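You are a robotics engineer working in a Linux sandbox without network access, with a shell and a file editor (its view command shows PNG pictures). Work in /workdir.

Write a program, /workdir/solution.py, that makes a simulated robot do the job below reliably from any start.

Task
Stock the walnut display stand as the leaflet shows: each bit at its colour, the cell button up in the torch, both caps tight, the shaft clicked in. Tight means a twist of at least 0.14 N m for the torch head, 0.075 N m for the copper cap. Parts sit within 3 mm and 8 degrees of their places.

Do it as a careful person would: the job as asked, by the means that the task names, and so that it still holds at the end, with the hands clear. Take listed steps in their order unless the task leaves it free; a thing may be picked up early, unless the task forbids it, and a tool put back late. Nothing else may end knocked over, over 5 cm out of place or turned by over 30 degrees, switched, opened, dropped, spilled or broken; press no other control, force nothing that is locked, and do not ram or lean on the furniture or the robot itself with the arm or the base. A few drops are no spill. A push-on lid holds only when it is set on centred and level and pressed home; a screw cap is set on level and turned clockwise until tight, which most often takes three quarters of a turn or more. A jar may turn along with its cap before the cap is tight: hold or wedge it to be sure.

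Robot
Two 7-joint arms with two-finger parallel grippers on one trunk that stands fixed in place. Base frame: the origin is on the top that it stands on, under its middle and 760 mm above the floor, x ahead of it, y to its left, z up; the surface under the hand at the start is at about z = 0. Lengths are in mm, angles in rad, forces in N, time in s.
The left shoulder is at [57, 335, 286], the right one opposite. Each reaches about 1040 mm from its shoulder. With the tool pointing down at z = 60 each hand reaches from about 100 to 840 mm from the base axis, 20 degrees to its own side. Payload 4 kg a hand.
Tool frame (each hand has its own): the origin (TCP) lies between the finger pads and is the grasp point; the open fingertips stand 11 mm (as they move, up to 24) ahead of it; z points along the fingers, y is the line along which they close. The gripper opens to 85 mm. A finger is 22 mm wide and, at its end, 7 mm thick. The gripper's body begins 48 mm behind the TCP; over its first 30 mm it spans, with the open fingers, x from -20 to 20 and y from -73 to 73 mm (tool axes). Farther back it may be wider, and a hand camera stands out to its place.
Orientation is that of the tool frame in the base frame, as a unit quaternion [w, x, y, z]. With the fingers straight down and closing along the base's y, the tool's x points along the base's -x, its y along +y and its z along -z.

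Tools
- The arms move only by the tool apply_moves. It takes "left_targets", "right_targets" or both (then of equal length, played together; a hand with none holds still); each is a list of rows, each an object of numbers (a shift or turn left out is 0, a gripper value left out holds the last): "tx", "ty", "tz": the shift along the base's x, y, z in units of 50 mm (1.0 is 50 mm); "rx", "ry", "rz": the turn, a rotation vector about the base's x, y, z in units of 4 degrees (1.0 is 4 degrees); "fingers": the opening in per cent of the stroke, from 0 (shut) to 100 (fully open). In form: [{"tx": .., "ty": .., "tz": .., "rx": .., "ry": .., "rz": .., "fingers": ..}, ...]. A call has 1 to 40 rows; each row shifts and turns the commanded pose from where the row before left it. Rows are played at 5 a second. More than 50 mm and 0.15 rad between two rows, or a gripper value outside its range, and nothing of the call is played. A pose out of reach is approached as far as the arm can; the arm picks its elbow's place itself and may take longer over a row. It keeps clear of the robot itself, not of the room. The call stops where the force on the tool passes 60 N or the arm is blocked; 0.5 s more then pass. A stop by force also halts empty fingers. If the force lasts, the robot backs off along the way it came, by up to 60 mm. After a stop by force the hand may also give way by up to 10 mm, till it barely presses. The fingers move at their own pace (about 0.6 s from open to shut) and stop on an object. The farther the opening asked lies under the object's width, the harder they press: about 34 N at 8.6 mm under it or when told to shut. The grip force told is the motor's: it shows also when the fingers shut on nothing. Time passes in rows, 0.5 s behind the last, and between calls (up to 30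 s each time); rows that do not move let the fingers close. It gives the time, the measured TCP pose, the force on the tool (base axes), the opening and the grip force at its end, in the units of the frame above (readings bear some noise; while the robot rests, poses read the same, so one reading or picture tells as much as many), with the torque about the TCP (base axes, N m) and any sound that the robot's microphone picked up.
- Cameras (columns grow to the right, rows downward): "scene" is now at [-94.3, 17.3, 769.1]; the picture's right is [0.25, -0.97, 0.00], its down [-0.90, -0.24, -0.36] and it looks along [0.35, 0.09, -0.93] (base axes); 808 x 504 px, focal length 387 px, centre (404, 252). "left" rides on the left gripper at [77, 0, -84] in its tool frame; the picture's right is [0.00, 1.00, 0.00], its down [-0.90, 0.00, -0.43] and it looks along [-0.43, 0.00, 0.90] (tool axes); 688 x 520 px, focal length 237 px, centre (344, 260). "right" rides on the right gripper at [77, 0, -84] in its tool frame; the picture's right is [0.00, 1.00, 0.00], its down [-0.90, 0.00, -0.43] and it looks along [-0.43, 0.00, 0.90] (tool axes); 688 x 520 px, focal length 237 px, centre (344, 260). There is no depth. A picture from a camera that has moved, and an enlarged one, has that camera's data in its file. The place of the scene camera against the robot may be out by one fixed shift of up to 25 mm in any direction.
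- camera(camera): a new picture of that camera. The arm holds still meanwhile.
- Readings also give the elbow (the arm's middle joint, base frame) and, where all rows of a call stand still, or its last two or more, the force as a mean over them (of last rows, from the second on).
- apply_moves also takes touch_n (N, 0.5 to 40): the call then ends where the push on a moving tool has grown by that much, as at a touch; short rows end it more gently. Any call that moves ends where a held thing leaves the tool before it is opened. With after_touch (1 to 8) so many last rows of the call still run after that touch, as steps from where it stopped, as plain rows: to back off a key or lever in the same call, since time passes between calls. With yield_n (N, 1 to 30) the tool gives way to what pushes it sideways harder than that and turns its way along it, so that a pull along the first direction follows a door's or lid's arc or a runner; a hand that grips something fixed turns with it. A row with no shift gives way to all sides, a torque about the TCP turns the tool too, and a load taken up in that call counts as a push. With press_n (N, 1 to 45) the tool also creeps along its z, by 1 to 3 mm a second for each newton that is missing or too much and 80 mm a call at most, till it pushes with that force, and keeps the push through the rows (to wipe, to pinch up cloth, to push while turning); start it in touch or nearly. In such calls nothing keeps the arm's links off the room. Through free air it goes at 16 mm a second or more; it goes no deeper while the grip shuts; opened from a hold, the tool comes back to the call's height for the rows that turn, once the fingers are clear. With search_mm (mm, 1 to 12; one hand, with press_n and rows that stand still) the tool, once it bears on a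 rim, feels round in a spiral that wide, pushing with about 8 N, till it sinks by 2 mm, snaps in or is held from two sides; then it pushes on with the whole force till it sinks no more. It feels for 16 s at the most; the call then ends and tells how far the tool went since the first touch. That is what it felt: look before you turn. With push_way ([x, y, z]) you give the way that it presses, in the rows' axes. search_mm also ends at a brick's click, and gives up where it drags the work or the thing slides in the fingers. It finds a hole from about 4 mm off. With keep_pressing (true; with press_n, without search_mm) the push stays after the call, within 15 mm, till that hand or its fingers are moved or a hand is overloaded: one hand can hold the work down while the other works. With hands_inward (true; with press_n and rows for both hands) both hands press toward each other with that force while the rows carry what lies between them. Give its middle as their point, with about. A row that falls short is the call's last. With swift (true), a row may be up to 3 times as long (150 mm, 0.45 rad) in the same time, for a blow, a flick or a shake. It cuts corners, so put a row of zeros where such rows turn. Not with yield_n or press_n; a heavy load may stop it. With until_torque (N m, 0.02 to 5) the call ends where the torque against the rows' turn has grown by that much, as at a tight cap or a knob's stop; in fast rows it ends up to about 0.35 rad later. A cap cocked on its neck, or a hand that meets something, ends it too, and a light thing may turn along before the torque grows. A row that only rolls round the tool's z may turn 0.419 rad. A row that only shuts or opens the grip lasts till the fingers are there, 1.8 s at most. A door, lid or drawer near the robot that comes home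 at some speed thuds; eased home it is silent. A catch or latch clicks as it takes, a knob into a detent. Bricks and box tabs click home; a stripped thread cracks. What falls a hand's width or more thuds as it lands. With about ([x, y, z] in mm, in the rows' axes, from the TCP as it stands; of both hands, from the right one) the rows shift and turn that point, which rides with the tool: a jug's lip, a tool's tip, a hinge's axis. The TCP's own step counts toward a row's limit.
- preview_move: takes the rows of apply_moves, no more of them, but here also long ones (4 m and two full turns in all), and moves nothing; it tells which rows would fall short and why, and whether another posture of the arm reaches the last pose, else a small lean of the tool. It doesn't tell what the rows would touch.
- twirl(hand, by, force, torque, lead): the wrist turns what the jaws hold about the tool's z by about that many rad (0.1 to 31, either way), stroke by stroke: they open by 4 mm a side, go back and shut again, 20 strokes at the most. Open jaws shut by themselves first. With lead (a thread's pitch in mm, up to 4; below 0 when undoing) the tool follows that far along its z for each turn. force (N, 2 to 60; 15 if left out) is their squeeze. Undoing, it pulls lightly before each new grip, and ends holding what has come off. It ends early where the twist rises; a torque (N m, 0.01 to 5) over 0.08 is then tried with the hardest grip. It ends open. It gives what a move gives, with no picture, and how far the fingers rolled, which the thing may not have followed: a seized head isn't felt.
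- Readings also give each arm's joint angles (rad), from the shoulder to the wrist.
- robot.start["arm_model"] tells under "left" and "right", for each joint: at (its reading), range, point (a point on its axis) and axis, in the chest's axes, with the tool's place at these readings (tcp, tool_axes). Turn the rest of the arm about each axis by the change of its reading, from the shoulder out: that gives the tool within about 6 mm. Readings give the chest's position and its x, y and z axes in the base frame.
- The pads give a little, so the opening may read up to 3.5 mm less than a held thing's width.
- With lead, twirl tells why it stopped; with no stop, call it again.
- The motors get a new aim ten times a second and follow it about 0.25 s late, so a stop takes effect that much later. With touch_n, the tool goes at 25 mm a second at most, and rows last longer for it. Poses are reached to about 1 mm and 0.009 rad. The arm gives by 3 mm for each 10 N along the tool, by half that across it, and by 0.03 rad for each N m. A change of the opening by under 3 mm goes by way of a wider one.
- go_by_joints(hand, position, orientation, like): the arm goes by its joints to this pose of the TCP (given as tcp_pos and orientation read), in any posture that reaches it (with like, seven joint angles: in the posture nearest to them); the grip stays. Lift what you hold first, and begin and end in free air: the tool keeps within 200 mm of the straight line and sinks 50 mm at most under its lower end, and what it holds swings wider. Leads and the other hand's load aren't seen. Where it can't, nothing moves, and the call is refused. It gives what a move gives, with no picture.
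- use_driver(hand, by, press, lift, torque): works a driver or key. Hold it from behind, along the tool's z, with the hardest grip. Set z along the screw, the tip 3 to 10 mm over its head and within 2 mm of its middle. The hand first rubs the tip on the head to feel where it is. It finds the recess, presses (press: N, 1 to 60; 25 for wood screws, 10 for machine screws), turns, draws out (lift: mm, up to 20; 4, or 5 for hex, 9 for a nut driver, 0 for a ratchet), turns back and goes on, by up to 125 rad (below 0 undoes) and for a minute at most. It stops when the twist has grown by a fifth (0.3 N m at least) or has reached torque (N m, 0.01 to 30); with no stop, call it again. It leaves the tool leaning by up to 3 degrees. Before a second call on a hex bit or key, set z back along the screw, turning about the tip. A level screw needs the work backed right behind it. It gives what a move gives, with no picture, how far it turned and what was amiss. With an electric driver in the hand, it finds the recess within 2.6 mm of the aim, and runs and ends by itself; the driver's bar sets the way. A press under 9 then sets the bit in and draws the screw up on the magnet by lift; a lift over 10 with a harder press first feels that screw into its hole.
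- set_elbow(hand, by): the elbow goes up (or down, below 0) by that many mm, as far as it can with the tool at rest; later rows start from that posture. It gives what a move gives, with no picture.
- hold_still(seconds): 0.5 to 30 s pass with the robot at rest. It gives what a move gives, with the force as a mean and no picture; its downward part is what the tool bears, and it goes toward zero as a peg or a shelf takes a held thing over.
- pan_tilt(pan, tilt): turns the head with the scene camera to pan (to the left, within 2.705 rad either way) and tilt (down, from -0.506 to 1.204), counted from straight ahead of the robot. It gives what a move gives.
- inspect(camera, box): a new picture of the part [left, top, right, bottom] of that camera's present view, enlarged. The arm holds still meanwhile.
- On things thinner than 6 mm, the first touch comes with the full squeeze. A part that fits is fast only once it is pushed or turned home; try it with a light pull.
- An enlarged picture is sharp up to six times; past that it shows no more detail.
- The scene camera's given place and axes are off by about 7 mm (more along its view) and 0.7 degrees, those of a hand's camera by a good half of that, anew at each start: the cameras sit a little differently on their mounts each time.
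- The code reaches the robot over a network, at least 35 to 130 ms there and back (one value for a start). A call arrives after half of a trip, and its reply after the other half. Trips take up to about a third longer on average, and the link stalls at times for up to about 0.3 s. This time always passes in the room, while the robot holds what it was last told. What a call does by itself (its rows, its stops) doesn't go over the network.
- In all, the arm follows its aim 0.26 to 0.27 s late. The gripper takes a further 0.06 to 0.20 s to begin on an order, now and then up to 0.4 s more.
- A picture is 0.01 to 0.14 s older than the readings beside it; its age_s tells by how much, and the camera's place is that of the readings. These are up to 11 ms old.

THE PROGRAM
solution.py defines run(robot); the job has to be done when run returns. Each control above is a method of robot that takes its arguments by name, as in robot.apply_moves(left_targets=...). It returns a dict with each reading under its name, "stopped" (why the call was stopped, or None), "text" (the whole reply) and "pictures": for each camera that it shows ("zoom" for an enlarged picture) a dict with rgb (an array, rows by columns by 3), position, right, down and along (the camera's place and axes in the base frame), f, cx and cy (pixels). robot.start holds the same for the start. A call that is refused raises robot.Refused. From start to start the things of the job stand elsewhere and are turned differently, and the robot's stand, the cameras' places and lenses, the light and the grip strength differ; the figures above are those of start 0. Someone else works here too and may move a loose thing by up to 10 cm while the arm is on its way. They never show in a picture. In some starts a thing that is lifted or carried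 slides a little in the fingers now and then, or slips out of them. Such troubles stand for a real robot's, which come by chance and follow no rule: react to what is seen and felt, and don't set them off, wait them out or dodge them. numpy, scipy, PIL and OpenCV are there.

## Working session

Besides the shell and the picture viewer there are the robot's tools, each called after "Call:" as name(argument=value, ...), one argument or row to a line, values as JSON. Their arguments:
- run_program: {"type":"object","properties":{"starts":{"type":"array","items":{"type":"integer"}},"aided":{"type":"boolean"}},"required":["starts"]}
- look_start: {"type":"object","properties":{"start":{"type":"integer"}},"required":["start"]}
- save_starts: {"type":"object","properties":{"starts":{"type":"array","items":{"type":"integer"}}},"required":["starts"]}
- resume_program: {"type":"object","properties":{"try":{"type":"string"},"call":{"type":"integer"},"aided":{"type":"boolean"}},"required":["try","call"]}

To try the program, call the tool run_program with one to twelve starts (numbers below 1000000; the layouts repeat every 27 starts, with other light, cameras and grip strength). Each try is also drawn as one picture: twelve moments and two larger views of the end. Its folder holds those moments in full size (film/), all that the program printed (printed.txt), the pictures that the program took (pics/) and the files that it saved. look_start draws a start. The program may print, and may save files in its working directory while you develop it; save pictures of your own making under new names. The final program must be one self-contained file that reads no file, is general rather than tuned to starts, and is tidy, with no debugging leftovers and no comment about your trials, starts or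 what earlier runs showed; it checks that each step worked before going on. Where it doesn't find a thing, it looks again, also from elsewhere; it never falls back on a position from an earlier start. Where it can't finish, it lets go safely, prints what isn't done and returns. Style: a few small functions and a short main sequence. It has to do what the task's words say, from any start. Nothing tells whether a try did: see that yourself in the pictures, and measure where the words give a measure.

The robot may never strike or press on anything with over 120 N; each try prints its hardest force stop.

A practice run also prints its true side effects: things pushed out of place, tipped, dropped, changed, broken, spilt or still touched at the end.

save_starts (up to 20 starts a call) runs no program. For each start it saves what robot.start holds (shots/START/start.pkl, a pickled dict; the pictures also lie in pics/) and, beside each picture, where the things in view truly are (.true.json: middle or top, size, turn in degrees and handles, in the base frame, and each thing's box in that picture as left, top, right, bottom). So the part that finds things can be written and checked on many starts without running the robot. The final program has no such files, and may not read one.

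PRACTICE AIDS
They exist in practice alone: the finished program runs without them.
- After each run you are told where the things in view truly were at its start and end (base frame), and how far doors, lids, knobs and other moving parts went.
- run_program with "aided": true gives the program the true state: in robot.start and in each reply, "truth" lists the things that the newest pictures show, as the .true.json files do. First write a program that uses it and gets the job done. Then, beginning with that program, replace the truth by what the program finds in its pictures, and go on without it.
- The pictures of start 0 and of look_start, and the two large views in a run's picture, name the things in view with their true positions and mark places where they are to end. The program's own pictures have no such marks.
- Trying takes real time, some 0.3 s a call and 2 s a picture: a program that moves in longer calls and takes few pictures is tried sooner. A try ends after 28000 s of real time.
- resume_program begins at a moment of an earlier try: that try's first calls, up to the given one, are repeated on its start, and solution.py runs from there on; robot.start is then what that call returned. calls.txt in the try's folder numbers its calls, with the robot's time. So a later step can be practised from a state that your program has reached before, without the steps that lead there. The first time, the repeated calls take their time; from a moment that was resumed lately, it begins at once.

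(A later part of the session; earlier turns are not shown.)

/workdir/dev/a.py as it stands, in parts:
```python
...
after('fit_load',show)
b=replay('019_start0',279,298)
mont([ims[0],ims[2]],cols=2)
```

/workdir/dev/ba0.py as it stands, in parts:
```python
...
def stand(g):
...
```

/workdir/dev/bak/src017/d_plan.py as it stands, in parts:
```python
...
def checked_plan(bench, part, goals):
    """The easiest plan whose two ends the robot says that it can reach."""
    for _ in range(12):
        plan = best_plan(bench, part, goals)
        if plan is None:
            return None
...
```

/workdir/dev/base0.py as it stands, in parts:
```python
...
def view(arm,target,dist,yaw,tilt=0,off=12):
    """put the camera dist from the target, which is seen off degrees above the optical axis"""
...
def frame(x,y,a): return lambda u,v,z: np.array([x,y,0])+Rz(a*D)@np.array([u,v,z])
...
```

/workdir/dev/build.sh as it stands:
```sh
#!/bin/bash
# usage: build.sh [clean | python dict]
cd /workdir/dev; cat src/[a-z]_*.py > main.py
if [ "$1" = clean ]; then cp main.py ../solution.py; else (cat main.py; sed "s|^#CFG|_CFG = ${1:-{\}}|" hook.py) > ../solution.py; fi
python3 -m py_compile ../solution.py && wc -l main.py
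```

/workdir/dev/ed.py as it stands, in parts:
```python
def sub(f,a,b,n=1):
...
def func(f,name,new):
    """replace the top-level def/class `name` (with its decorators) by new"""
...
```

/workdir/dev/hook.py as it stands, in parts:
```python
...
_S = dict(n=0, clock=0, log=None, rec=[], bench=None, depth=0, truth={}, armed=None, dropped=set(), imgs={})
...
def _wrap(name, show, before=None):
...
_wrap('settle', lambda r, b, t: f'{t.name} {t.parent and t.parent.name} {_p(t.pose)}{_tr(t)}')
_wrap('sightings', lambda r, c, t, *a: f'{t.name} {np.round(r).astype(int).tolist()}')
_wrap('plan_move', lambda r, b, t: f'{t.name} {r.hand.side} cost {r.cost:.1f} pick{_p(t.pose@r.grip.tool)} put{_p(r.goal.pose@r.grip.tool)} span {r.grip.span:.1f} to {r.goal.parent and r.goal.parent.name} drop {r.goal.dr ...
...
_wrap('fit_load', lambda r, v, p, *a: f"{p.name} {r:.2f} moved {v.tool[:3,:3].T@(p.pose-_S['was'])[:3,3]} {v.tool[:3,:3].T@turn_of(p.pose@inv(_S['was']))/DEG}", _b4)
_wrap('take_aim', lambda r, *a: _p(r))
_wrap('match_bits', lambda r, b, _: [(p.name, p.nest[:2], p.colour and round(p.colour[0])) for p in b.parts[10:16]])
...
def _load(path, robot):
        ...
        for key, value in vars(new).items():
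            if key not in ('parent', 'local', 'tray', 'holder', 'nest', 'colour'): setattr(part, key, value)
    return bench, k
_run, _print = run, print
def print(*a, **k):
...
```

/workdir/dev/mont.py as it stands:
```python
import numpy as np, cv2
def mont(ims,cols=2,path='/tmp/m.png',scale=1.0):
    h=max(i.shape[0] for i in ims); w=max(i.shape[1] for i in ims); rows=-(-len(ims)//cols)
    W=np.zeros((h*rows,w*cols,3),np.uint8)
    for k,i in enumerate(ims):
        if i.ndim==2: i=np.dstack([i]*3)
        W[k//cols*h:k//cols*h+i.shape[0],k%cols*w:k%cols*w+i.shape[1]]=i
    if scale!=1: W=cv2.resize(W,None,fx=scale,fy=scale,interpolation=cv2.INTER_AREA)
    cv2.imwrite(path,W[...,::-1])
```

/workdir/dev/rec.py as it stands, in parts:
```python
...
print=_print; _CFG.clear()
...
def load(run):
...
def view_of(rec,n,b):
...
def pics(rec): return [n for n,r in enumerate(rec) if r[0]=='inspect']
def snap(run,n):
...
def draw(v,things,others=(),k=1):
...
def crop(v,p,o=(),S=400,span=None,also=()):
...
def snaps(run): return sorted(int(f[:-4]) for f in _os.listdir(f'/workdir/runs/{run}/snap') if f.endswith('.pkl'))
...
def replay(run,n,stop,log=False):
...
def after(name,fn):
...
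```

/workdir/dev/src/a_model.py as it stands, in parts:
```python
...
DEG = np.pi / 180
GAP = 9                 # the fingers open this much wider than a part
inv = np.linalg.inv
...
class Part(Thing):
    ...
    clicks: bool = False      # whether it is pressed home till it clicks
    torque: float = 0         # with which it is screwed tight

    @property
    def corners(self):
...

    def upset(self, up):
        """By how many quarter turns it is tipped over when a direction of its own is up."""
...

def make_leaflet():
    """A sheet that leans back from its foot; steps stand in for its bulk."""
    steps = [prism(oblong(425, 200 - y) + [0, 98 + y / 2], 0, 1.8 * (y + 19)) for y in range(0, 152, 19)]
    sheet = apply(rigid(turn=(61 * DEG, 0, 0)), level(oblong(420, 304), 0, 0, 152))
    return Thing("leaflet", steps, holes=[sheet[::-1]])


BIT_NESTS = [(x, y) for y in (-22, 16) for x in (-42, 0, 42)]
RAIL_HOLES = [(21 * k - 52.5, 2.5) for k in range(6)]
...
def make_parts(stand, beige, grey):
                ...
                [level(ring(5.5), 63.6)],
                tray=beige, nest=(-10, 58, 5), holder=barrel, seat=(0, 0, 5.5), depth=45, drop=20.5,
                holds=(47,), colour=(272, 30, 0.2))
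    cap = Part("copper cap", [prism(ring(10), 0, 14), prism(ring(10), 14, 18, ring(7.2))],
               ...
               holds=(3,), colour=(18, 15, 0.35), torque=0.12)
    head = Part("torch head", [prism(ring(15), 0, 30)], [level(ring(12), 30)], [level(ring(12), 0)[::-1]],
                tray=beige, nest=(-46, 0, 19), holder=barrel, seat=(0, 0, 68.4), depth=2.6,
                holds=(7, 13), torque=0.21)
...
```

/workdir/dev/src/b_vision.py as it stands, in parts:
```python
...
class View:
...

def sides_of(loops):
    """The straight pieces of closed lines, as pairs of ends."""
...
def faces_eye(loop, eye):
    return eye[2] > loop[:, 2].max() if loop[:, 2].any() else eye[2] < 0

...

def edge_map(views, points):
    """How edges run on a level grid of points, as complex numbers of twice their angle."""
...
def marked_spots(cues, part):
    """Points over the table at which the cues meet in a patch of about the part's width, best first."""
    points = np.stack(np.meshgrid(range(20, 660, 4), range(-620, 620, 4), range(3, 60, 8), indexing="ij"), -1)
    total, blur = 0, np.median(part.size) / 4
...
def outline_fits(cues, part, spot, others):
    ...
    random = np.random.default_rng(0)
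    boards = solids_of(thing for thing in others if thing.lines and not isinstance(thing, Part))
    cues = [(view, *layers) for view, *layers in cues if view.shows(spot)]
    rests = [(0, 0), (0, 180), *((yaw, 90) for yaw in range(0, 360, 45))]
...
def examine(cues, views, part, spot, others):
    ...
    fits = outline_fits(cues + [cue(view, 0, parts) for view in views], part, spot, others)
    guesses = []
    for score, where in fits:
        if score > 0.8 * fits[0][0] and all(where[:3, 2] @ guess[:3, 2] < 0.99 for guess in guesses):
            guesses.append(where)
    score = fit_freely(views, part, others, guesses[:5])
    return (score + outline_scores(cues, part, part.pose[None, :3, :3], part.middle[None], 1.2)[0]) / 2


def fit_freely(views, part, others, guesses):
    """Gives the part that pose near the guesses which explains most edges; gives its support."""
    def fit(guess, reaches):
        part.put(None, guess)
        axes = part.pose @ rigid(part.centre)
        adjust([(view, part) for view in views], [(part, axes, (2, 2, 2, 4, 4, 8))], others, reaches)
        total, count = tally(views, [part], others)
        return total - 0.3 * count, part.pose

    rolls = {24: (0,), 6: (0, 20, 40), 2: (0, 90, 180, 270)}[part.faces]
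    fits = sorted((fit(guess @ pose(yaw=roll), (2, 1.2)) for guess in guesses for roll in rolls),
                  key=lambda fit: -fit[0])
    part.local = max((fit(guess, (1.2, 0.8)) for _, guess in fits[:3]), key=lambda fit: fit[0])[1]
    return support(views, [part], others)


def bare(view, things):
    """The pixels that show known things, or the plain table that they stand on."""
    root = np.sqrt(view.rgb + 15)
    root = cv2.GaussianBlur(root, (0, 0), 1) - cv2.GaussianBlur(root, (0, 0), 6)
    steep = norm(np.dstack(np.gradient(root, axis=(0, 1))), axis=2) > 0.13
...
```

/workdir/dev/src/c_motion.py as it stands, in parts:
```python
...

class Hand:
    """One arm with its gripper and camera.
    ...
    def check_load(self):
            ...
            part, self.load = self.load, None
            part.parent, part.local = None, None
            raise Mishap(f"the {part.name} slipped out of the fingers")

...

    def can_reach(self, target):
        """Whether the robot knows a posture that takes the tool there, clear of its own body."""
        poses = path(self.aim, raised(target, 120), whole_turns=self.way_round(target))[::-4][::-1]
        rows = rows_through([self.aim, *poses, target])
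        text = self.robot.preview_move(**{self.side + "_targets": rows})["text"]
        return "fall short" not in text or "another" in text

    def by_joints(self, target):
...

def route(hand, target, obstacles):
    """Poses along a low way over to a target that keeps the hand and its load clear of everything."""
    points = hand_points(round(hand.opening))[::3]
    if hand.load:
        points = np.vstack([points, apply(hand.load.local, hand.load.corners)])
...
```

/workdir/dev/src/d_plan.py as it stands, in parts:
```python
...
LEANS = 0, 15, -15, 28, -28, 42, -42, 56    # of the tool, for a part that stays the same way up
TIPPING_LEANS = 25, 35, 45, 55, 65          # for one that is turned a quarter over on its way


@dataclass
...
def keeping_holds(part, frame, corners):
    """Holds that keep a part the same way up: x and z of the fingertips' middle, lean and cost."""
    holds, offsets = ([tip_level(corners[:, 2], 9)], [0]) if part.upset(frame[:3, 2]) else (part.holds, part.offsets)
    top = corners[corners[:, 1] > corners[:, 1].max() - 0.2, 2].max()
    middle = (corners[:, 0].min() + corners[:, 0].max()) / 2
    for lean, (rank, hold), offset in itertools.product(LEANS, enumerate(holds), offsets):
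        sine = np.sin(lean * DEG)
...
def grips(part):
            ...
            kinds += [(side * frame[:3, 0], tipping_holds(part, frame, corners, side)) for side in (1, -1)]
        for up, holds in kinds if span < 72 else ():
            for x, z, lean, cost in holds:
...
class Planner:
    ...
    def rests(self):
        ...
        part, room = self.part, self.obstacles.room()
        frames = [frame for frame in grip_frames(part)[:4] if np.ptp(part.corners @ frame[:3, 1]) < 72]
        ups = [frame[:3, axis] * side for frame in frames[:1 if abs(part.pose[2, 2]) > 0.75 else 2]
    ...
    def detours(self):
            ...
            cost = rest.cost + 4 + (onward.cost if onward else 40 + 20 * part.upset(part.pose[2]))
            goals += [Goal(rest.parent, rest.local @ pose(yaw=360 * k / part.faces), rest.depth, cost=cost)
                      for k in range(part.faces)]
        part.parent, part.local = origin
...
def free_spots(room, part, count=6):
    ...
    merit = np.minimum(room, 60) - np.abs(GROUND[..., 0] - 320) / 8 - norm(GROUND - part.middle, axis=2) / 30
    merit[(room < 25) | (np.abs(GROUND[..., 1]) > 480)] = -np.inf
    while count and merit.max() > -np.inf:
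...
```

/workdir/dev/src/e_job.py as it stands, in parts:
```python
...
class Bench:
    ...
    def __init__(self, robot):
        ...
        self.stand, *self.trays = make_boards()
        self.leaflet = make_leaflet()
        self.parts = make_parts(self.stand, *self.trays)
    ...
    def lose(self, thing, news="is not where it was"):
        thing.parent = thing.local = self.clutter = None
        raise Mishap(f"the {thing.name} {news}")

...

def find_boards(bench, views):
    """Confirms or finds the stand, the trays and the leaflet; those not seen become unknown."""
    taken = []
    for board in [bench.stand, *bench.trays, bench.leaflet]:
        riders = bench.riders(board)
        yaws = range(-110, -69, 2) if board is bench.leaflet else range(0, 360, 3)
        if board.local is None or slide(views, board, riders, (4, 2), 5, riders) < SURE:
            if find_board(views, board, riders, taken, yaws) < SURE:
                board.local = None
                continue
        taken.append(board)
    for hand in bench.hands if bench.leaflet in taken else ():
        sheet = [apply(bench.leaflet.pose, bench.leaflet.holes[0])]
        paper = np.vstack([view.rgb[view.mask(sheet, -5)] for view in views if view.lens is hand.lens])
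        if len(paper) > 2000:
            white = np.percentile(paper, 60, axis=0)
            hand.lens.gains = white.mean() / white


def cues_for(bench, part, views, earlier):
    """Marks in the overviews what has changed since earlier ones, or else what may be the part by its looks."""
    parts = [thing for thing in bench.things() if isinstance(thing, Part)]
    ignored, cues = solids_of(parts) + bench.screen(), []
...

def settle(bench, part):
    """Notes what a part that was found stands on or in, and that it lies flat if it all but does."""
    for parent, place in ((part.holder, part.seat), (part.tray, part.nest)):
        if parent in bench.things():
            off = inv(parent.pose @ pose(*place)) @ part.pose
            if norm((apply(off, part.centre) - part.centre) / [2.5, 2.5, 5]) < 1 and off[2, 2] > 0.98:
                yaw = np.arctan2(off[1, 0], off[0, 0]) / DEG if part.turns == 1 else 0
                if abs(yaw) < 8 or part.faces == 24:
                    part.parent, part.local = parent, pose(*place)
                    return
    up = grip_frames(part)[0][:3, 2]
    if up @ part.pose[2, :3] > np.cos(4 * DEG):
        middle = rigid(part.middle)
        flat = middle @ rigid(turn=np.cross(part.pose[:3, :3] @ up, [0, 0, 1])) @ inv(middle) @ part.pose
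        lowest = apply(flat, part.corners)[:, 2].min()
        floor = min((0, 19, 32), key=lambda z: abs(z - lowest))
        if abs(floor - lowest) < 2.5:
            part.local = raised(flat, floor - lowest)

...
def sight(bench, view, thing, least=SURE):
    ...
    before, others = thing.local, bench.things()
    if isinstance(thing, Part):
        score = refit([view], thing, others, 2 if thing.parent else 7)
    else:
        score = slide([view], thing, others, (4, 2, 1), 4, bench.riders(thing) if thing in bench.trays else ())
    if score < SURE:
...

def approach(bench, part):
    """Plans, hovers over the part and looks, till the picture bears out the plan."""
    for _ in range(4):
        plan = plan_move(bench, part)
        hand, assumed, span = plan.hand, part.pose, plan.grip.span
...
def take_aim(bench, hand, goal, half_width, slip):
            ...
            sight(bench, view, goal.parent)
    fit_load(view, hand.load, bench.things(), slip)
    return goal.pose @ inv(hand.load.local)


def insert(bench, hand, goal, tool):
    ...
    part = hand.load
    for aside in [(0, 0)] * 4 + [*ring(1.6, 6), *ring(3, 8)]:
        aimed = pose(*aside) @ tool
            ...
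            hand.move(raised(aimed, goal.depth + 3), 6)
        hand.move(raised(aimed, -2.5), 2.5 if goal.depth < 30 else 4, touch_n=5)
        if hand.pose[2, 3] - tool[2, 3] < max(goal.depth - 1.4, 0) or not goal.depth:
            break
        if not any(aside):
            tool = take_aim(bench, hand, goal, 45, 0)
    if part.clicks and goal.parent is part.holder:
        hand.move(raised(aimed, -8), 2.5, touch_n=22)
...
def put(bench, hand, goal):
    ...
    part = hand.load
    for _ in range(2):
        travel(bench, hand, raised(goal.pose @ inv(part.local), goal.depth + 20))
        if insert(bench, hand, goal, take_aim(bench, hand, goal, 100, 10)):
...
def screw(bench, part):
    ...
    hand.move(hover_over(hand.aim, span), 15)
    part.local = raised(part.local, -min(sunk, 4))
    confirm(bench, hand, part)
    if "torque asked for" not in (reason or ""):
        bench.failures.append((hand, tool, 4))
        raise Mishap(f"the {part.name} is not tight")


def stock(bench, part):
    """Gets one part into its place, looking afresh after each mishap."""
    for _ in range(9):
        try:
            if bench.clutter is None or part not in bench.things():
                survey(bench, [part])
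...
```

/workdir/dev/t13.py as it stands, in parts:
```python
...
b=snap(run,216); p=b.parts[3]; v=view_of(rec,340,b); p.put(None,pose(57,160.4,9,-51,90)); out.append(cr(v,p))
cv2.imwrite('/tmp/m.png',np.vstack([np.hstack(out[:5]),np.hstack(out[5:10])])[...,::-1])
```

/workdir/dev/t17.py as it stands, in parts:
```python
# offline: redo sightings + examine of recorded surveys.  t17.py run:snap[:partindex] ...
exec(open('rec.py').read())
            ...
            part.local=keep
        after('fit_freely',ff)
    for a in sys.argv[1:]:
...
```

```bash
cd /workdir/dev; cat > t15.py <<'E'
from rec import *
run='019_start0'; rec=load(run); ims=[]
b=snap(run,53); p=b.parts[2]; p.put(None,pose(246.8,-290.6,0,108))
V=[v for v in (view_of(rec,n,b) for n in pics(rec) if 40<n<54) if v.shows(p.middle,60)]
adjust([(v,p) for v in V],[(p,p.pose@rigid(p.centre),(2,2,2,4,4,8))],b.things(),(2,1.2,.8)); print(p.pose[:3,3],[support([v],[p],b.things()) for v in V])
ims=[crop(v,p,b.things(),S=450,span=55) for v in V]
cv2.imwrite('/tmp/m.png',np.hstack(ims)[...,::-1])
E
python3 t15.py; cat fitmodel.py | head -40
```

```text
[ 247.19 -290.36    1.25] [np.float64(0.546843422110162), np.float64(0.5091537034385536), np.float64(0.4708688594989139)]
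exec(open('rec.py').read())
from scipy.spatial import cKDTree
# usage: fitmodel.py boardindex run:snap:pic,pic ...   (calibration pictures share a pose, listed ones are free)
which=int(sys.argv[1]); sets=[]
for a in sys.argv[2:]:
    run,sn,ps=a.split(':'); rec=load(run); b=snap(run,int(sn))
    for h in b.hands: h.lens.biases=[]
    V={n:view_of(rec,n,b) for n in pics(rec)}
    cal=pics(rec)[:8]; free=[int(x) for x in ps.split(',') if x]
    T=[b.stand,*b.trays][which]; new=make_boards()
    for o,n in zip([b.stand,*b.trays],new): o.holes,o.lines=n.holes,n.lines
    sets.append((b,T,[V[n] for n in cal] if which==0 else [],[(V[n],snap(run,max(int(f[:-4]) for f in _os.listdir(f'/workdir/runs/{run}/snap') if int(f[:-4])<n or int(f[:-4])==int(sn)))) for n in free]))
T0=sets[0][1]; loops=T0.lines+T0.holes; D=[dotted([l],.3) for l in loops]; P=np.vstack([d[0] for d in D]); N=np.vstack([np.c_[d[1][:,1],-d[1][:,0],0*d[1][:,0]] for d in D]); K=np.concatenate([[k]*len(d[0]) for k,d in enumerate(D)]); tree=cKDTree(P)
items=[]; npar=len(loops)*4+2; 
for b,T,cal,free in sets:
    o=npar; npar+=12+3
    for v in cal: items.append((b,T,v,o,o+12,Match(v,T,[],1.2)))
    for v,bb in free:
        k=T.pose; slide([v],T,bb.things()[1:],(3,1.5,1),4); items.append((b,T,v,o,npar,Match(v,T,[t for t in bb.things() if isinstance(t,Part)],1.2))); items[-1][-1].base=T.pose; npar+=3; T.local=k
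base={id(T):T.pose for _,T,_,_ in sets}; L0={id(h.lens):h.lens.local for b,*_ in sets for h in b.hands}
items=[i for i in items if len(i[-1].points)]
for it in items: m=it[-1]; m.p0=m.points; m.i=tree.query(m.points)[1]
def f(x):
    r=[]; H=x[:len(loops)*4].reshape(-1,4)
    for b,T,v,o,q,m in items:
        j=o+6*[h.lens for h in b.hands].index(v.lens); v.lens.local=L0[id(v.lens)]@rigid(x[j:j+3],x[j+3:j+6]*DEG)
        T.local=getattr(m,'base',base[id(T)])@pose(x[q],x[q+1],0,x[q+2]); k=K[m.i]
        m.points=m.p0+np.c_[H[k,:2]+N[m.i,:2]*H[k,2:],np.where(k==0,x[len(loops)*4],x[len(loops)*4+1])]
        e=m.errors()*m.clarity*np.minimum(m.scale,3)/.4; r.append(np.sign(e)*np.sqrt(np.log1p(e**2)))
    w=np.full(npar,.3); w[:2]=100; w[len(loops)*4]=100
    if which: 
        for it in items: w[it[3]:it[3]+12]=100
    return np.concatenate(r+[x*w])
s=least_squares(f,np.zeros(npar),max_nfev=12); print(np.mean(f(np.zeros(npar))**2),np.mean(s.fun**2)); print(s.x[:len(loops)*4].reshape(-1,4),s.x[len(loops)*4:][:2])
for o in sorted({it[3] for it in items}): print(s.x[o:o+15])
```

View /tmp/m.png

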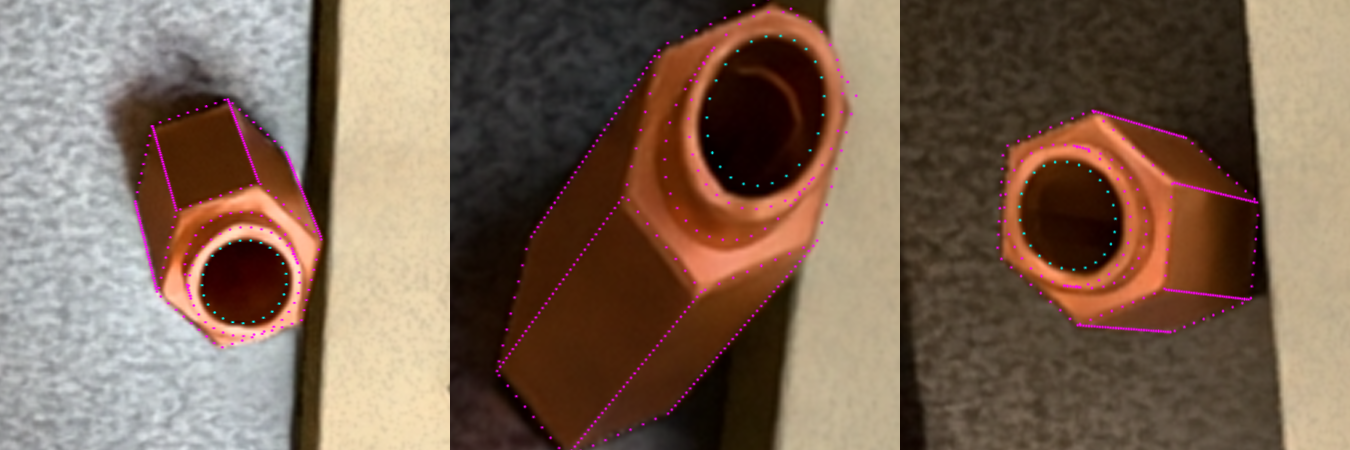

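```bash
cd /workdir/dev; ls ../runs/019_start6/snap | tr '\n' ' '; cat > t15.py <<'E'
from rec import *
import rec as Rr
run='019_start6'; rec=load(run); S=snaps(run); b=snap(run,[s for s in S if s>=115][0]); p=b.parts[1]
print(Rr._p(p.pose),p.middle,Rr._p(b.leaflet.pose),Rr._p(b.stand.pose))
o=b.obstacles(but=p); things=[t for t in b.things() if t is not p]
for g in grips(p)[:400:6]:
    tool=p.pose@g.tool; pts=apply(tool,hand_points(round(g.span+GAP)))
    bad=[t.name for t in things if Obstacles(solids_of([t]),b.clutter*0).crowding(tool,g.span+GAP)==np.inf]
    print(Rr._p(tool),round(g.span),bad,[round(strain(h,tool),1) for h in b.hands])
v=[view_of(rec,n,b) for n in pics(rec) if 91<n<116]; v=[x for x in v if x.shows(p.middle,90)]
cv2.imwrite('/tmp/m.png',np.hstack([crop(x,p,b.things(),S=500,span=260,also=[b.leaflet,b.stand]) for x in v[-2:]])[...,::-1])
E
python3 t15.py
```

```text
115.pkl 146.pkl 161.pkl 190.pkl 222.pkl 234.pkl 274.pkl 289.pkl 311.pkl 332.pkl 345.pkl 377.pkl 43.pkl 64.pkl 80.pkl 91.pkl img0.npy img1.npy img2.npy img3.npy img4.npy img5.npy (353.5,171.1,10.5 z>-78 t90.0 r-90) [361.57 133.46  10.5 ] (380.9,100.0,0.0 y-90.0 t0.0) (259.8,78.4,0.0 y-99.2 t0.0)
(361.6,133.5,26.0 y102.1 t180.0) 24 ['leaflet'] [np.float64(1.3), np.float64(0.5)]
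(359.5,143.2,28.3 z>-78 t152.0 r-180) 24 ['stand', 'leaflet', 'torch barrel'] [np.float64(1.6), inf]
(364.5,119.6,27.2 z>102 t138.0 r-0) 24 ['leaflet'] [np.float64(3.7), 0.0]
(363.6,123.9,26.7 z>102 t135.0 r-0) 24 ['leaflet'] [np.float64(2.9), np.float64(0.0)]
(358.8,146.5,24.7 z>-78 t125.0 r-180) 24 ['stand', 'leaflet', 'torch barrel'] [inf, np.float64(4.9)]
(363.2,125.9,27.9 z>102 t145.0 r-0) 24 ['leaflet'] [np.float64(5.6), 0.0]
(365.0,117.4,24.7 z>102 t125.0 r-0) 24 ['stand', 'beige tray', 'grey tray', 'leaflet', 'torch barrel', 'copper capsule', 'cell', 'copper cap', 'torch head', 'extension shaft', 'pen', 'pry bar', 'bit rail', 'red bit', 'orange bit', 'yellow bit', 'green bit', 'blue bit', 'white bit', 'compass', 'token'] [np.float64(1.0), np.float64(1.1)]
(363.9,122.8,24.7 z>102 t125.0 r180) 24 ['leaflet'] [np.float64(5.0), inf]
(366.5,110.5,24.7 z>102 t125.0 r-0) 24 ['stand', 'beige tray', 'grey tray', 'leaflet', 'torch barrel', 'copper capsule', 'cell', 'copper cap', 'torch head', 'extension shaft', 'pen', 'pry bar', 'bit rail', 'red bit', 'orange bit', 'yellow bit', 'green bit', 'blue bit', 'white bit', 'compass', 'token'] [np.float64(0.9), np.float64(1.3)]
(362.6,128.5,28.4 z>102 t155.0 r-0) 24 ['leaflet'] [np.float64(4.2), 0.0]
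(364.3,120.9,22.1 z>102 t115.0 r-0) 24 ['stand', 'beige tray', 'grey tray', 'leaflet', 'torch barrel', 'copper capsule', 'cell', 'copper cap', 'torch head', 'extension shaft', 'pen', 'pry bar', 'bit rail', 'red bit', 'orange bit', 'yellow bit', 'green bit', 'blue bit', 'white bit', 'compass', 'token'] [np.float64(0.9), np.float64(3.6)]
(361.5,133.6,28.4 z>-78 t155.0 r-180) 24 ['leaflet', 'torch barrel'] [np.float64(1.7), inf]
(366.6,110.1,22.1 z>102 t115.0 r-0) 24 ['stand', 'beige tray', 'grey tray', 'leaflet', 'torch barrel', 'copper capsule', 'cell', 'copper cap', 'torch head', 'extension shaft', 'pen', 'pry bar', 'bit rail', 'red bit', 'orange bit', 'yellow bit', 'green bit', 'blue bit', 'white bit', 'compass', 'token'] [np.float64(0.8), np.float64(4.2)]
```

View /tmp/m.png

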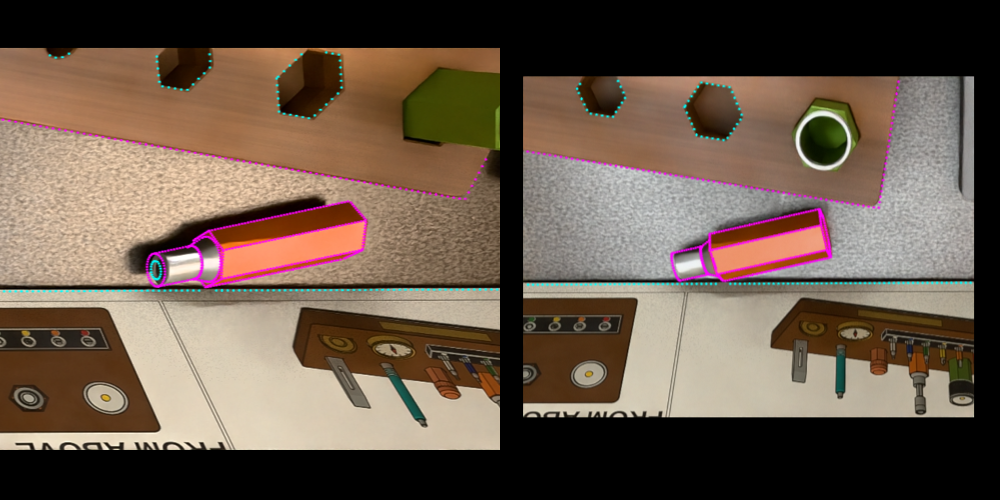

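```bash
cd /workdir/dev; cat > /tmp/e1.py <<'E'
import sys; sys.path.insert(0,'/workdir/dev')
from ed import *
# ---- model
sub('a','''    torque: float = 0         # with which it is screwed tight
''','''    torque: float = 0         # with which it is screwed tight
    last: np.ndarray = None   # where its middle was when it got lost
''')
sub('a','''    def upset(self, up):''','''    def places(self, things):
        """Its seat and its nest, as far as they are on these things: on what, and in which pose on it."""
        return [(on, pose(*at)) for on, at in ((self.holder, self.seat), (self.tray, self.nest)) if on in things]

    def upset(self, up):''')
func('a','make_leaflet','''
def make_leaflet():
    """A sheet that leans back from its foot; steps stand in for its bulk."""
    edges = 150 * np.linspace(0, 1, 13) ** 1.3
    steps = [prism(oblong(425, 200 - y) + [0, 99 + y / 2], 0, 1.8 * back) for y, back in itertools.pairwise(edges)]
    sheet = apply(rigid(turn=(61 * DEG, 0, 0)), level(oblong(420, 304), 0, 0, 152))
    return Thing("leaflet", steps, holes=[sheet[::-1]])
''')
sub('a','''depth=45, drop=20.5,
                holds=(47,),''','''depth=32, drop=33.5,
                holds=(34,),''')
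sub('a','''    head = Part("torch head", [prism(ring(15), 0, 30)], [level(ring(12), 30)], [level(ring(12), 0)[::-1]],
''','''    head = Part("torch head", [prism(ring(15), 0, 25), prism(ring(15), 25, 30)],
                [level(ring(12), 30), level(ring(2.8), 29)], [level(ring(12), 0)[::-1]],
''')
sub('a','''    return eye[2] > loop''','''    return eye[2] > loop''') if 0 else None
# ---- vision
sub('b','''def edge_map(views, points):''','''def fit_swing(view, part):
    """Finds how far a held part has swung between the pads, by where its colour ends at its lower end."""
    pivot = view.tool @ pose(z=fingertip(view.opening) - 9)
    points = apply(part.pose, visible_edges(view, part, [])[0])
    lowest = apply(part.pose, part.corners)[:, 2].min()
    points = points[points[:, 2] < lowest + 1.2]
    if len(points) < 4 or pivot[2, 3] - lowest < 25:
        return

    def tones(swing, heights):
        pixels = view.project(apply(swing, points[:, None] + np.outer(heights, [0, 0, 1])))
        return np.sqrt(view.sample(view.rgb, pixels) + 15)

    own = np.median(tones(np.eye(4), range(7, 13)), axis=1, keepdims=True)
    shifts = np.arange(-24, 25) / 4
    swings = [pivot @ rigid(turn=(0, shift / (pivot[2, 3] - lowest), 0)) @ inv(pivot) for shift in shifts]
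    unlike = np.array([np.tanh(norm(tones(swing, (-1.5, -0.7, 0.7, 1.5, 3)) - own, axis=2) / 3) for swing in swings])
    scores = np.mean(unlike @ [0.4, 0.6, -0.4, -0.3, -0.3], axis=1) - np.abs(shifts) / 50
    if scores.max() > scores[shifts == 0] + 0.08:
        part.put(part.parent, swings[scores.argmax()] @ part.pose)


def edge_map(views, points):''')
sub('b','''    guesses = []
    for score, where in fits:
        if score > 0.8 * fits[0][0] and all(where[:3, 2] @ guess[:3, 2] < 0.99 for guess in guesses):
            guesses.append(where)
    score = fit_freely(views, part, others, guesses[:5])
''','''    guesses = []
    for score, where in fits:
        if score > 0.8 * fits[0][0] and all(where[:3, 2] @ guess[:3, 2] < 0.99 for guess in guesses):
            guesses.append(where)
    flipped = guesses[0] @ pose(z=2 * part.centre[2], pitch=180)
    homes = [on.pose @ at for on, at in part.places(others) if norm(apply(on.pose @ at, part.centre) - spot) < 35]
    score = fit_freely(views, part, others, [*guesses[:4], flipped, *homes])
''')
func('b','fit_freely','''
def fit_freely(views, part, others, guesses):
    """Gives the part that pose near the guesses which explains most edges; gives its support."""
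    def fit(guess, reaches, floor):
        part.put(None, guess)
        axes = part.pose @ rigid(part.centre)
        adjust([(view, part) for view in views], [(part, axes, (2, 2, 2, 4, 4, 8))], others, reaches)
        total, count = tally(views, [part], others)
        sunk = max(floor - apply(part.pose, part.corners)[:, 2].min() - 1.5, 0)
        return total - (0.3 + 0.04 * sunk) * count, part.pose, floor

    fits = []
    for guess, roll in itertools.product(guesses, {24: (0,), 6: (0, 20, 40), 2: (0, 90, 180, 270)}[part.faces]):
        corners = apply(guess @ pose(yaw=roll), part.corners)
        floor = min(corners[:, 2].min(), floor_under(corners, board_solids(others)).max())
        fits.append(fit(guess @ pose(yaw=roll), (2, 1.2), max(floor, 0)))
    fits = [fit(where, (1.2, 0.8), floor) for _, where, floor in sorted(fits, key=lambda fit: -fit[0])[:3]]
    part.local = max(fits, key=lambda fit: fit[0])[1]
    return support(views, [part], others)
''')
sub('b','''    boards = solids_of(thing for thing in others if thing.lines and not isinstance(thing, Part))
    cues = [(view, *layers) for view, *layers in cues if view.shows(spot)]''','''    boards = board_solids(others)
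    cues = [(view, *layers) for view, *layers in cues if view.shows(spot)]''')
sub('b','''def sides_of(loops):''','''def board_solids(things):
    return solids_of(thing for thing in things if thing.lines and not isinstance(thing, Part))


def sides_of(loops):''')
func('b','sightings','''
def nearness(part, point):
    """1 where a part got lost, and a little less far from there."""
    return 1 if part.last is None else 1 - min(norm((point - part.last)[:2]), 600) / 3000


def sightings(cues, part, others):
    """The middles of up to three places where the part may be, the likeliest first."""
    fits = [outline_fits(cues, part, spot, others)[0] for spot in itertools.islice(marked_spots(cues, part), 12)]
    fits = [(score, apply(where, part.centre)) for score, where in fits]
    fits = sorted(((score * nearness(part, middle), middle) for score, middle in fits), key=lambda fit: -fit[0])
    places = []
    for score, middle in fits:
        if score > 0.7 * fits[0][0] and all(norm(middle - place) > 25 for place in places):
            places.append(middle)
    return places[:3]
''')
sub('b','range(20, 660, 4), range(-620, 620, 4)','range(20, 660, 4), range(-596, 600, 4)')
# ---- motion
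sub('c','''            part.parent, part.local = None, None
''','''            part.last, part.parent, part.local = part.middle, None, None
''')
func('c','Hand',open('/workdir/dev/src/c_motion.py').read().split('class Hand:')[1].split('\n\n\ndef route')[0].join(['class Hand:','']).replace('''    def can_reach(self, target):
        """Whether the robot knows a posture that takes the tool there, clear of its own body."""
        poses = path(self.aim, raised(target, 120), whole_turns=self.way_round(target))[::-4][::-1]
        rows = rows_through([self.aim, *poses, target])
        text = self.robot.preview_move(**{self.side + "_targets": rows})["text"]
        return "fall short" not in text or "another" in text
''','''    def preview(self, poses):
        return self.robot.preview_move(**{self.side + "_targets": rows_through([self.aim, *poses])})["text"]

    def can_reach(self, target):
        """Whether the robot knows a posture that takes the tool there, clear of its own body."""
        poses = path(self.aim, raised(target, 120), whole_turns=self.way_round(target))[::-4][::-1]
        text = self.preview([*poses, target])
        return "fall short" not in text or "another" in text
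'''))
# ---- plan
sub('d','''    holds, offsets = ([tip_level(corners[:, 2], 9)], [0]) if part.upset(frame[:3, 2]) else (part.holds, part.offsets)
    top = corners[corners[:, 1] > corners[:, 1].max() - 0.2, 2].max()
    middle = (corners[:, 0].min() + corners[:, 0].max()) / 2
''','''    touching = corners[corners[:, 1] > corners[:, 1].max() - 0.2]
    holds, offsets, top, middle = part.holds, part.offsets, touching[:, 2].max(), 0
    if part.upset(frame[:3, 2]):
        middle, aside = (corners[:, 0].min() + corners[:, 0].max()) / 2, max(np.ptp(corners[:, 0]) / 4, 7)
        offsets = [by for by in (0, aside, -aside) if touching[:, 0].min() - 8 < middle + by < touching[:, 0].max() + 8]
        holds = [tip_level(corners[:, 2], 9)]
''')
sub('d','for up, holds in kinds if span < 72 else ():','for up, holds in kinds if span < WIDEST else ():')
sub('d','@ frame[:3, 1]) < 72]','@ frame[:3, 1]) < WIDEST]')
sub('d','''TIPPING_LEANS = 25, 35, 45, 55, 65          # for one that is turned a quarter over on its way
''','''TIPPING_LEANS = 25, 35, 45, 55, 65          # for one that is turned a quarter over on its way
WIDEST = 78                                 # that the fingers can take
''')
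sub('d','''            goals += [Goal(rest.parent, rest.local @ pose(yaw=360 * k / part.faces), rest.depth, cost=cost)
                      for k in range(part.faces)]''','''            goals += [Goal(rest.parent, rest.local @ pose(yaw=yaw), rest.depth, cost=cost)
                      for yaw in range(0, 360, 360 // min(part.faces, part.turns))]''')
sub('d','(room < 25) | (np.abs(GROUND[..., 1]) > 480)','(room < 25) | (GROUND[..., 0] < 150) | (np.abs(GROUND[..., 1]) > 480)')
# ---- job
sub('e','''        thing.parent = thing.local = self.clutter = None
''','''        if isinstance(thing, Part):
            thing.last = thing.middle
        thing.parent = thing.local = self.clutter = None
''')
func('e','find_boards','''
def find_boards(bench, views):
    """Confirms or finds the stand, the trays and the leaflet; those not seen become unknown."""
    taken = []
    for board in [bench.stand, *bench.trays, bench.leaflet]:
        riders = bench.riders(board)
        yaws = range(-110, -69, 2) if board is bench.leaflet else range(0, 360, 3)
        score = 0 if board.local is None else slide(views, board, riders, (4, 2), 5, riders) + 0.08
        if score < 1.3 * SURE:
            score, board.local = max((score, board.local), (find_board(views, board, riders, taken, yaws), board.local),
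                                     key=lambda fit: fit[0])
        if score < (0.8 if bench.first_views else 1) * SURE:
            board.local = None
        else:
            taken.append(board)
    for hand in bench.hands if bench.leaflet in taken else ():
        sheet = [apply(bench.leaflet.pose, bench.leaflet.holes[0])]
        paper = np.vstack([view.rgb[view.mask(sheet, -5)] for view in views if view.lens is hand.lens])
        if len(paper) > 2000:
            white = np.percentile(paper, 60, axis=0)
            hand.lens.gains = white.mean() / white
''')
func('e','settle','''
def settle(bench, part):
    """Notes what a part that was found stands in, or that it lies flat if it all but does."""
    for parent, place in part.places(bench.things()):
        off = inv(parent.pose @ place) @ part.pose
        is_there = norm((apply(off, part.centre) - part.centre) / [3, 3, 6]) < 1 and off[2, 2] > 0.98
        if is_there and (part.turns > 1 or part.faces == 24 or off[0, 0] > 0.99):
            part.parent, part.local = parent, place
            return
    up = grip_frames(part)[0][:3, 2]
    if up @ part.pose[2, :3] > np.cos(4 * DEG):
        middle = rigid(part.middle)
        flat = middle @ rigid(turn=np.cross(part.pose[:3, :3] @ up, [0, 0, 1])) @ inv(middle) @ part.pose
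        lowest = apply(flat, part.corners)[:, 2].min()
        floor = min((0, 19, 32), key=lambda z: abs(z - lowest))
        if abs(floor - lowest) < 3.2:
            part.local = raised(flat, floor - lowest)
''')
func('e','search','''
def leads_for(bench, part, views, cues):
    """The places that deserve a closer look for a part."""
    others = bench.things()
    spots = sightings(cues, part, others)
    for parent, place in part.places(others) if bench.first_views else ():
        part.parent, part.local = parent, place
        if support(views, [part], others) > 0.7 * SURE:
            spots = [part.middle] + [spot for spot in spots if norm(spot - part.middle) > 25]
    part.parent = part.local = None
    return spots


def search(bench, parts, views, earlier, stations, least):
    """Looks closely at the places where the overviews suggest each part; the clearest finds come first."""
    leads, finds, others = [], [], bench.things()
    for part in parts:
        cues = cues_for(bench, part, views, earlier)
        if not bench.first_views and part.tray in others:
            part.parent, part.local = part.tray, pose(*part.nest)
            if outline_scores(cues, part, part.pose[None, :3, :3], part.middle[None], 1.5)[0] > 0.32:
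                continue
            part.parent = part.local = None
        leads += [(part, cues, spot) for spot in leads_for(bench, part, views, cues)]
    for (part, cues, spot), close in zip(leads, enlargements(bench, stations, [spot for *_, spot in leads])):
        if len(close) > 1:
            finds.append((examine(cues, close, part, spot, others) * nearness(part, spot), part, part.pose))
            part.local = None
    for score, part, where in sorted(finds, key=lambda find: -find[0]):
        gaps = [norm(other.middle - apply(where, part.centre)) for other in parts if other.local is not None]
        if score > least and part.local is None and min(gaps, default=99) > 18:
            part.put(None, where)
            settle(bench, part)
''')
func('e','approach','''
def check_place(bench, view, part):
    """Refines the place of a part, or of what it rides on, from a close picture."""
    if part.parent and not sight(bench, view, part.parent):
        bench.lose(part.parent)
    parent, local, score = part.parent, part.local, support([view], [part], bench.things())
    if parent is None or score < 1.3 * SURE:
        found = refit([view], part, bench.things(), 7)
        if parent and found < score + 0.08:
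            part.local, found = local, score
        if found < 0.9 * SURE:
            bench.lose(part)


def approach(bench, part):
    """Plans, hovers over the part and looks, till the picture bears out the plan."""
    for _ in range(5):
        plan = plan_move(bench, part)
        hand, assumed, span = plan.hand, part.pose, plan.grip.span
        tool = assumed @ plan.grip.tool
        travel(bench, hand, hover_over(tool, span), span + GAP + 20)
        if "fall short" in hand.preview(path(hand.aim, tool)):
            bench.failures.append((hand, tool, 10))
            continue
        check_place(bench, hand.look(part.middle, 110 if part.parent else 25 + part.size.max() / 2), part)
        moved = inv(assumed) @ part.pose
        if norm(moved[:3, 3]) < 5 and (part.faces == 24 and moved[2, 2] > 0.99 or norm(turn_of(moved)) < 10 * DEG):
            return plan
    raise Mishap(f"the {part.name} cannot be got at")
''')
sub('e','''    fit_load(view, hand.load, bench.things(), slip)
''','''    fit_load(view, hand.load, bench.things(), slip)
    if not slip:
        fit_swing(view, hand.load)
''')
sub('e','''        hand.move(raised(aimed, -2.5), 2.5 if goal.depth < 30 else 4, touch_n=5)
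''','''        inside = raised(aimed, max(goal.depth - 3, -2.5)) if goal.depth else hand.aim
        hand.play(path(hand.aim, inside, 1.2) + path(inside, raised(aimed, -2.5), 2.5), touch_n=5)
''')
sub('e','for aside in [(0, 0)] * 4 + [*ring(1.6, 6), *ring(3, 8)]:','for aside in [(0, 0)] * 5 + [*ring(1.5, 5)]:')
sub('e','''        if not any(aside):
            tool = take_aim(bench, hand, goal, 45, 0)
''','''        tool = take_aim(bench, hand, goal, 45, 0)
''')
sub('e','''    for _ in range(2):
        reason = reason or hand.call("twirl"''','''    for _ in range(4):
        reason = reason or hand.call("twirl"''')
sub('e','''    part.local = raised(part.local, -min(sunk, 4))
    confirm(bench, hand, part)
    if "torque asked for" not in (reason or ""):
        bench.failures.append((hand, tool, 4))
        raise Mishap(f"the {part.name} is not tight")
''','''    if "torque asked for" not in (reason or ""):
        bench.failures.append((hand, tool, 4))
        bench.lose(part, "is not tight")
    part.local = raised(part.local, -np.clip(sunk, 0, 4))
    confirm(bench, hand, part)
''')
sub('e','''    for _ in range(9):
        try:
            if bench.clutter''','''    for _ in range(12):
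        try:
            if bench.clutter''')
E
python3 /tmp/e1.py; python3 - <<'E'
s=open('/workdir/dev/hook.py').read()
s=s.replace("_wrap('take_aim',","_wrap('fit_swing', lambda r, v, p: f\"{p.name} moved {v.tool[:3,:3].T@(p.pose-_S['was'])[:3,3]}\" if np.abs(p.pose-_S['was']).max() > 1e-6 else None, _b4)\n_wrap('take_aim',")
s=s.replace("if key not in ('parent', 'local', 'tray', 'holder', 'nest', 'colour')","if key not in ('parent', 'local', 'tray', 'holder', 'nest', 'colour', 'last')")
s=s.replace("    return bench, k\n","    bench.leaflet.solids = make_leaflet().solids\n    return bench, k\n")
s=s.replace("_wrap('sightings', lambda r, c, t, *a:","_wrap('leads_for', lambda r, c, t, *a:")
open('/workdir/dev/hook.py','w').write(s)
E
./build.sh "{'maxbad':10}"; export OMP_NUM_THREADS=1; (python3 t17.py 019s0:40:2 019s0:531 019s0:133 019s0:64 019s0:232 019s0:374 019s6:345 019s6:91 019s6:234 > /tmp/o1 2>&1 &  python3 t17.py 019s20:93 019s20:216 019s20:269 019s20:434 019s20:490 019s5:108 019s5:246 019s6:43:1 019s6:43:2 > /tmp/o2 2>&1; wait); cat /tmp/o1 /tmp/o2
```

```text
1869 main.py
019_start0 40 copper capsule [ 247. -291.   26.] 3 0.67 None (247.1,-290.4,0.0 y109.0 t0.0)  TRUE off [ 0.13 -0.39 -0.5 ] tilt 0 yaw 109.0 11
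019_start0 531 torch head [ 273. -159.   34.] 5 0.53 beige tray (273.3,-159.2,19.0 y-90.1 t0.0)  17
019_start0 531 torch head [ 338. -150.   20.] 5 0.30 None (325.0,-149.1,18.4 z>-5 t83.7 r-94)  21
019_start0 133 driver handle [314. 297.  44.] 3 0.48 grey tray (314.0,297.3,5.0 y-80.0 t0.0)  TRUE off [ 1.    0.28 -0.5 ] tilt 0 yaw -82.0 13
019_start0 133 driver handle [  36. -245.   12.] 1 0.28 None (77.8,-273.6,58.8 z>145 t123.6 r145)  TRUE off [-261.34 -551.99   -6.53] tilt 0 yaw -82.0 15
019_start0 133 driver handle [ 316. -146.   19.] 5 0.22 None (344.1,-138.1,22.8 z>-88 t96.2 r85)  TRUE off [  32.46 -473.33  -25.37] tilt 0 yaw -82.0 21
019_start0 133 driver handle [ 345. -175.   14.] 5 0.22 None (343.7,-139.0,22.5 z>-88 t99.6 r-82)  TRUE off [  32.34 -473.94  -27.93] tilt 0 yaw -82.0 28
019_start0 64 torch barrel [354. -11.  12.] 5 0.58 None (346.0,-46.0,12.0 z>78 t90.0 r90)  TRUE off [ 0.37 -0.23  0.  ] tilt 90 yaw -12.0 18
019_start0 232 copper capsule [ 145. -132.    9.] 3 0.55 None (120.3,-140.3,8.5 z>17 t90.0 r-90)  TRUE off [-0.37  0.3  -0.5 ] tilt 90 yaw 107.0 12
019_start0 232 copper capsule [ 344. -149.   29.] 5 0.32 None (346.9,-187.2,19.8 z>90 t89.5 r-146)  TRUE off [201.76 -28.69  11.02] tilt 90 yaw 107.0 19
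019_start0 374 cell [ 480. -236.   12.] 3 0.51 None (452.7,-241.6,9.0 z>14 t90.0 r136)  TRUE off [-0.51  0.03 -0.  ] tilt 90 yaw 104.0 11
019_start0 374 cell [ 347. -171.   17.] 5 0.31 None (337.9,-172.6,68.2 z>71 t148.1 r5)  TRUE off [-140.68   77.26   32.21] tilt 90 yaw 104.0 14
019_start6 345 orange bit [191. 223.   3.] 2 0.55 None (213.7,213.2,3.2 z>158 t90.0 r-90)  TRUE off [0.44 0.48 0.18] tilt 90 yaw -112.0 10
019_start6 91 driver handle [361. 135.  11.] 5 0.54 None (353.5,171.1,10.5 z>-78 t90.0 r-90)  TRUE off [ 0.58 -0.54 -0.5 ] tilt 90 yaw 12.0 12
019_start6 234 pen [264. -92.  31.] 5 0.58 None (291.0,-145.9,24.1 z>117 t82.4 r-59)  TRUE off [ 0.67 -1.1  -0.01] tilt 83 yaw 27.0 10
019_start20 93 torch barrel [219. 242.  45.] 2 0.54 None (232.4,210.2,44.0 z>114 t90.0 r-30)  TRUE off [0.  0.6 0. ] tilt 90 yaw -156.0 12
019_start20 93 torch barrel [269. -48.  21.] 5 0.29 None (235.2,-48.8,20.5 z>-0 t89.9 r161)  TRUE off [  52.68 -290.91  -23.4 ] tilt 90 yaw -156.0 19
019_start20 216 cell [165. 133.  41.] 3 0.50 None (189.7,153.1,40.9 z>-141 t90.0 r36)  TRUE off [-0.09  0.2  -0.05] tilt 90 yaw -51.0 14
019_start20 216 cell [154. 350.  28.] 2 0.31 None (148.2,418.9,16.4 z>-85 t70.1 r112)  TRUE off [-13.99 256.16 -13.76] tilt 90 yaw -51.0 16
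019_start20 216 cell [260. -44.  20.] 5 0.29 None (289.8,-44.4,19.7 z>179 t89.1 r84)  TRUE off [  93.07 -176.68  -20.83] tilt 90 yaw -51.0 21
019_start20 269 cell [ 96. 129.  40.] 3 0.53 None (57.3,160.2,9.0 z>-51 t90.0 r-65)  TRUE off [ 1.17  0.37 -0.03] tilt 90 yaw 39.0 11
019_start20 269 cell [ 77. 135.   9.] 3 0.54 None (57.3,160.2,9.0 z>-51 t90.0 r40)  TRUE off [ 1.16  0.37 -0.03] tilt 90 yaw 39.0 13
019_start20 434 extension shaft [284. 344.  36.] 3 0.45 grey tray (283.7,344.4,5.0 y-90.2 t0.0)  10
019_start20 434 extension shaft [151. 414.  30.] 2 0.31 None (143.3,438.6,10.8 z>-87 t79.5 r143)  12
019_start20 490 pen [200. 127.  37.] 3 0.54 None (226.4,71.9,37.5 z>114 t90.0 r-149)  TRUE off [-0.12 -0.85 -0.5 ] tilt 90 yaw -155.0 13
019_start20 490 pen [182. 548.  38.] 1 0.42 None (173.9,483.6,103.1 z>85 t125.2 r83)  TRUE off [-23.57 405.07  30.83] tilt 90 yaw -155.0 15
019_start5 108 copper capsule [ 500. -306.    9.] 3 0.49 None (472.6,-310.9,8.5 z>16 t90.0 r-30)  TRUE off [ 0.12  0.01 -0.5 ] tilt 90 yaw -74.0 12
019_start5 246 cell [ 384. -255.    9.] 4 0.48 None (373.8,-227.0,8.9 z>-70 t90.0 r98)  TRUE off [ 0.53 -0.91 -0.07] tilt 90 yaw -160.0 12
019_start6 43 driver handle [ 261. -288.   11.] 3 0.44 None (223.2,-289.8,11.5 z>2 t91.2 r-158)  TRUE off [-236.36 -637.22  -28.27] tilt 0 yaw -54.0 9
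019_start6 43 driver handle [498. 350.  39.] 3 0.57 None (498.1,349.2,0.0 y66.0 t0.0)  TRUE off [ 0.07  0.2  -0.5 ] tilt 0 yaw -54.0 12
019_start6 43 copper capsule [ 155. -191.    9.] 2 0.68 None (179.3,-201.5,8.5 z>156 t90.0 r90)  TRUE off [-0.07 -0.27 -0.5 ] tilt 90 yaw -114.0 8
019_start6 43 copper capsule [495. 353.  26.] 3 0.33 None (495.9,350.6,49.0 y74.8 t179.4)  TRUE off [339.69 541.5   14.51] tilt 90 yaw -114.0 11
019_start6 43 copper capsule [ 247. -293.   10.] 3 0.39 None (287.7,-286.1,8.5 z>-169 t90.0 r150)  TRUE off [106.69 -99.91  -0.5 ] tilt 90 yaw -114.0 15
```

```bash
cd /workdir/dev; cat > t12.py <<'E'
from rec import *
import rec as Rr
mp=Rr.make_parts
def old(*a):
    P=mp(*a); P[3].holds,P[3].depth,P[3].drop=(47,),45,20.5; return P
if 'old' in sys.argv: Rr.make_parts=old
ims=[]
def fl(r,view,part):
    hold=part.holder; others=Rr._S['bench'].things()
    m=apply(part.pose,[0,0,0]); x,y=view.project(m); s=view.focal/norm(view.eye[:3,3]-m); k=300/(s*(2*part.size[0]+8))
    ims.append(cv2.warpAffine(draw(view,[part],[],k=k),np.float32([[1,0,150-x*k],[0,1,170-y*k]]),(300,300)))
    print(part.name,Rr._S['n'],(view.tool[:3,:3].T@(part.pose-Rr._S['was'])[:3,3]).round(2))
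Rr.after('fit_swing',fl)
for a in sys.argv[1:]:
    if a!='old': r,x,y=a.split(':'); replay(r.replace('s','_start'),int(x),int(y))
while len(ims)%5: ims.append(ims[0]*0)
cv2.imwrite('/tmp/m.png',np.vstack([np.hstack(ims[k:k+5]) for k in range(0,len(ims),5)])[...,::-1])
E
python3 t12.py old 019s0:279:302 019s5:165:188 019s20:463:478 019s6:311:345
```

```text
cell 292 [-1.75  0.    0.01]
cell 295 [0. 0. 0.]
cell 298 [-2.48 -0.   -0.08]
cell 301 [0. 0. 0.]
cell 178 [0. 0. 0.]
cell 181 [-2.18  0.    0.55]
cell 184 [0. 0. 0.]
cell 187 [-1.94  0.    0.43]Traceback (most recent call last):
  File "/workdir/dev/t12.py", line 15, in <module>
    if a!='old': r,x,y=a.split(':'); replay(r.replace('s','_start'),int(x),int(y))
                                     ~~~~~~^^^^^^^^^^^^^^^^^^^^^^^^^^^^^^^^^^^^^^^
  File "/workdir/dev/rec.py", line 70, in replay
    rec=load(run); fake=Fake(rec,n,stop); b,k=_load(f'/workdir/runs/{run}/snap/{n}.pkl',fake)
                                              ~~~~~^^^^^^^^^^^^^^^^^^^^^^^^^^^^^^^^^^^^^^^^^^
  File "<string>", line 1964, in _load
FileNotFoundError: [Errno 2] No such file or directory: '/workdir/runs/019_start20/snap/463.pkl'
```

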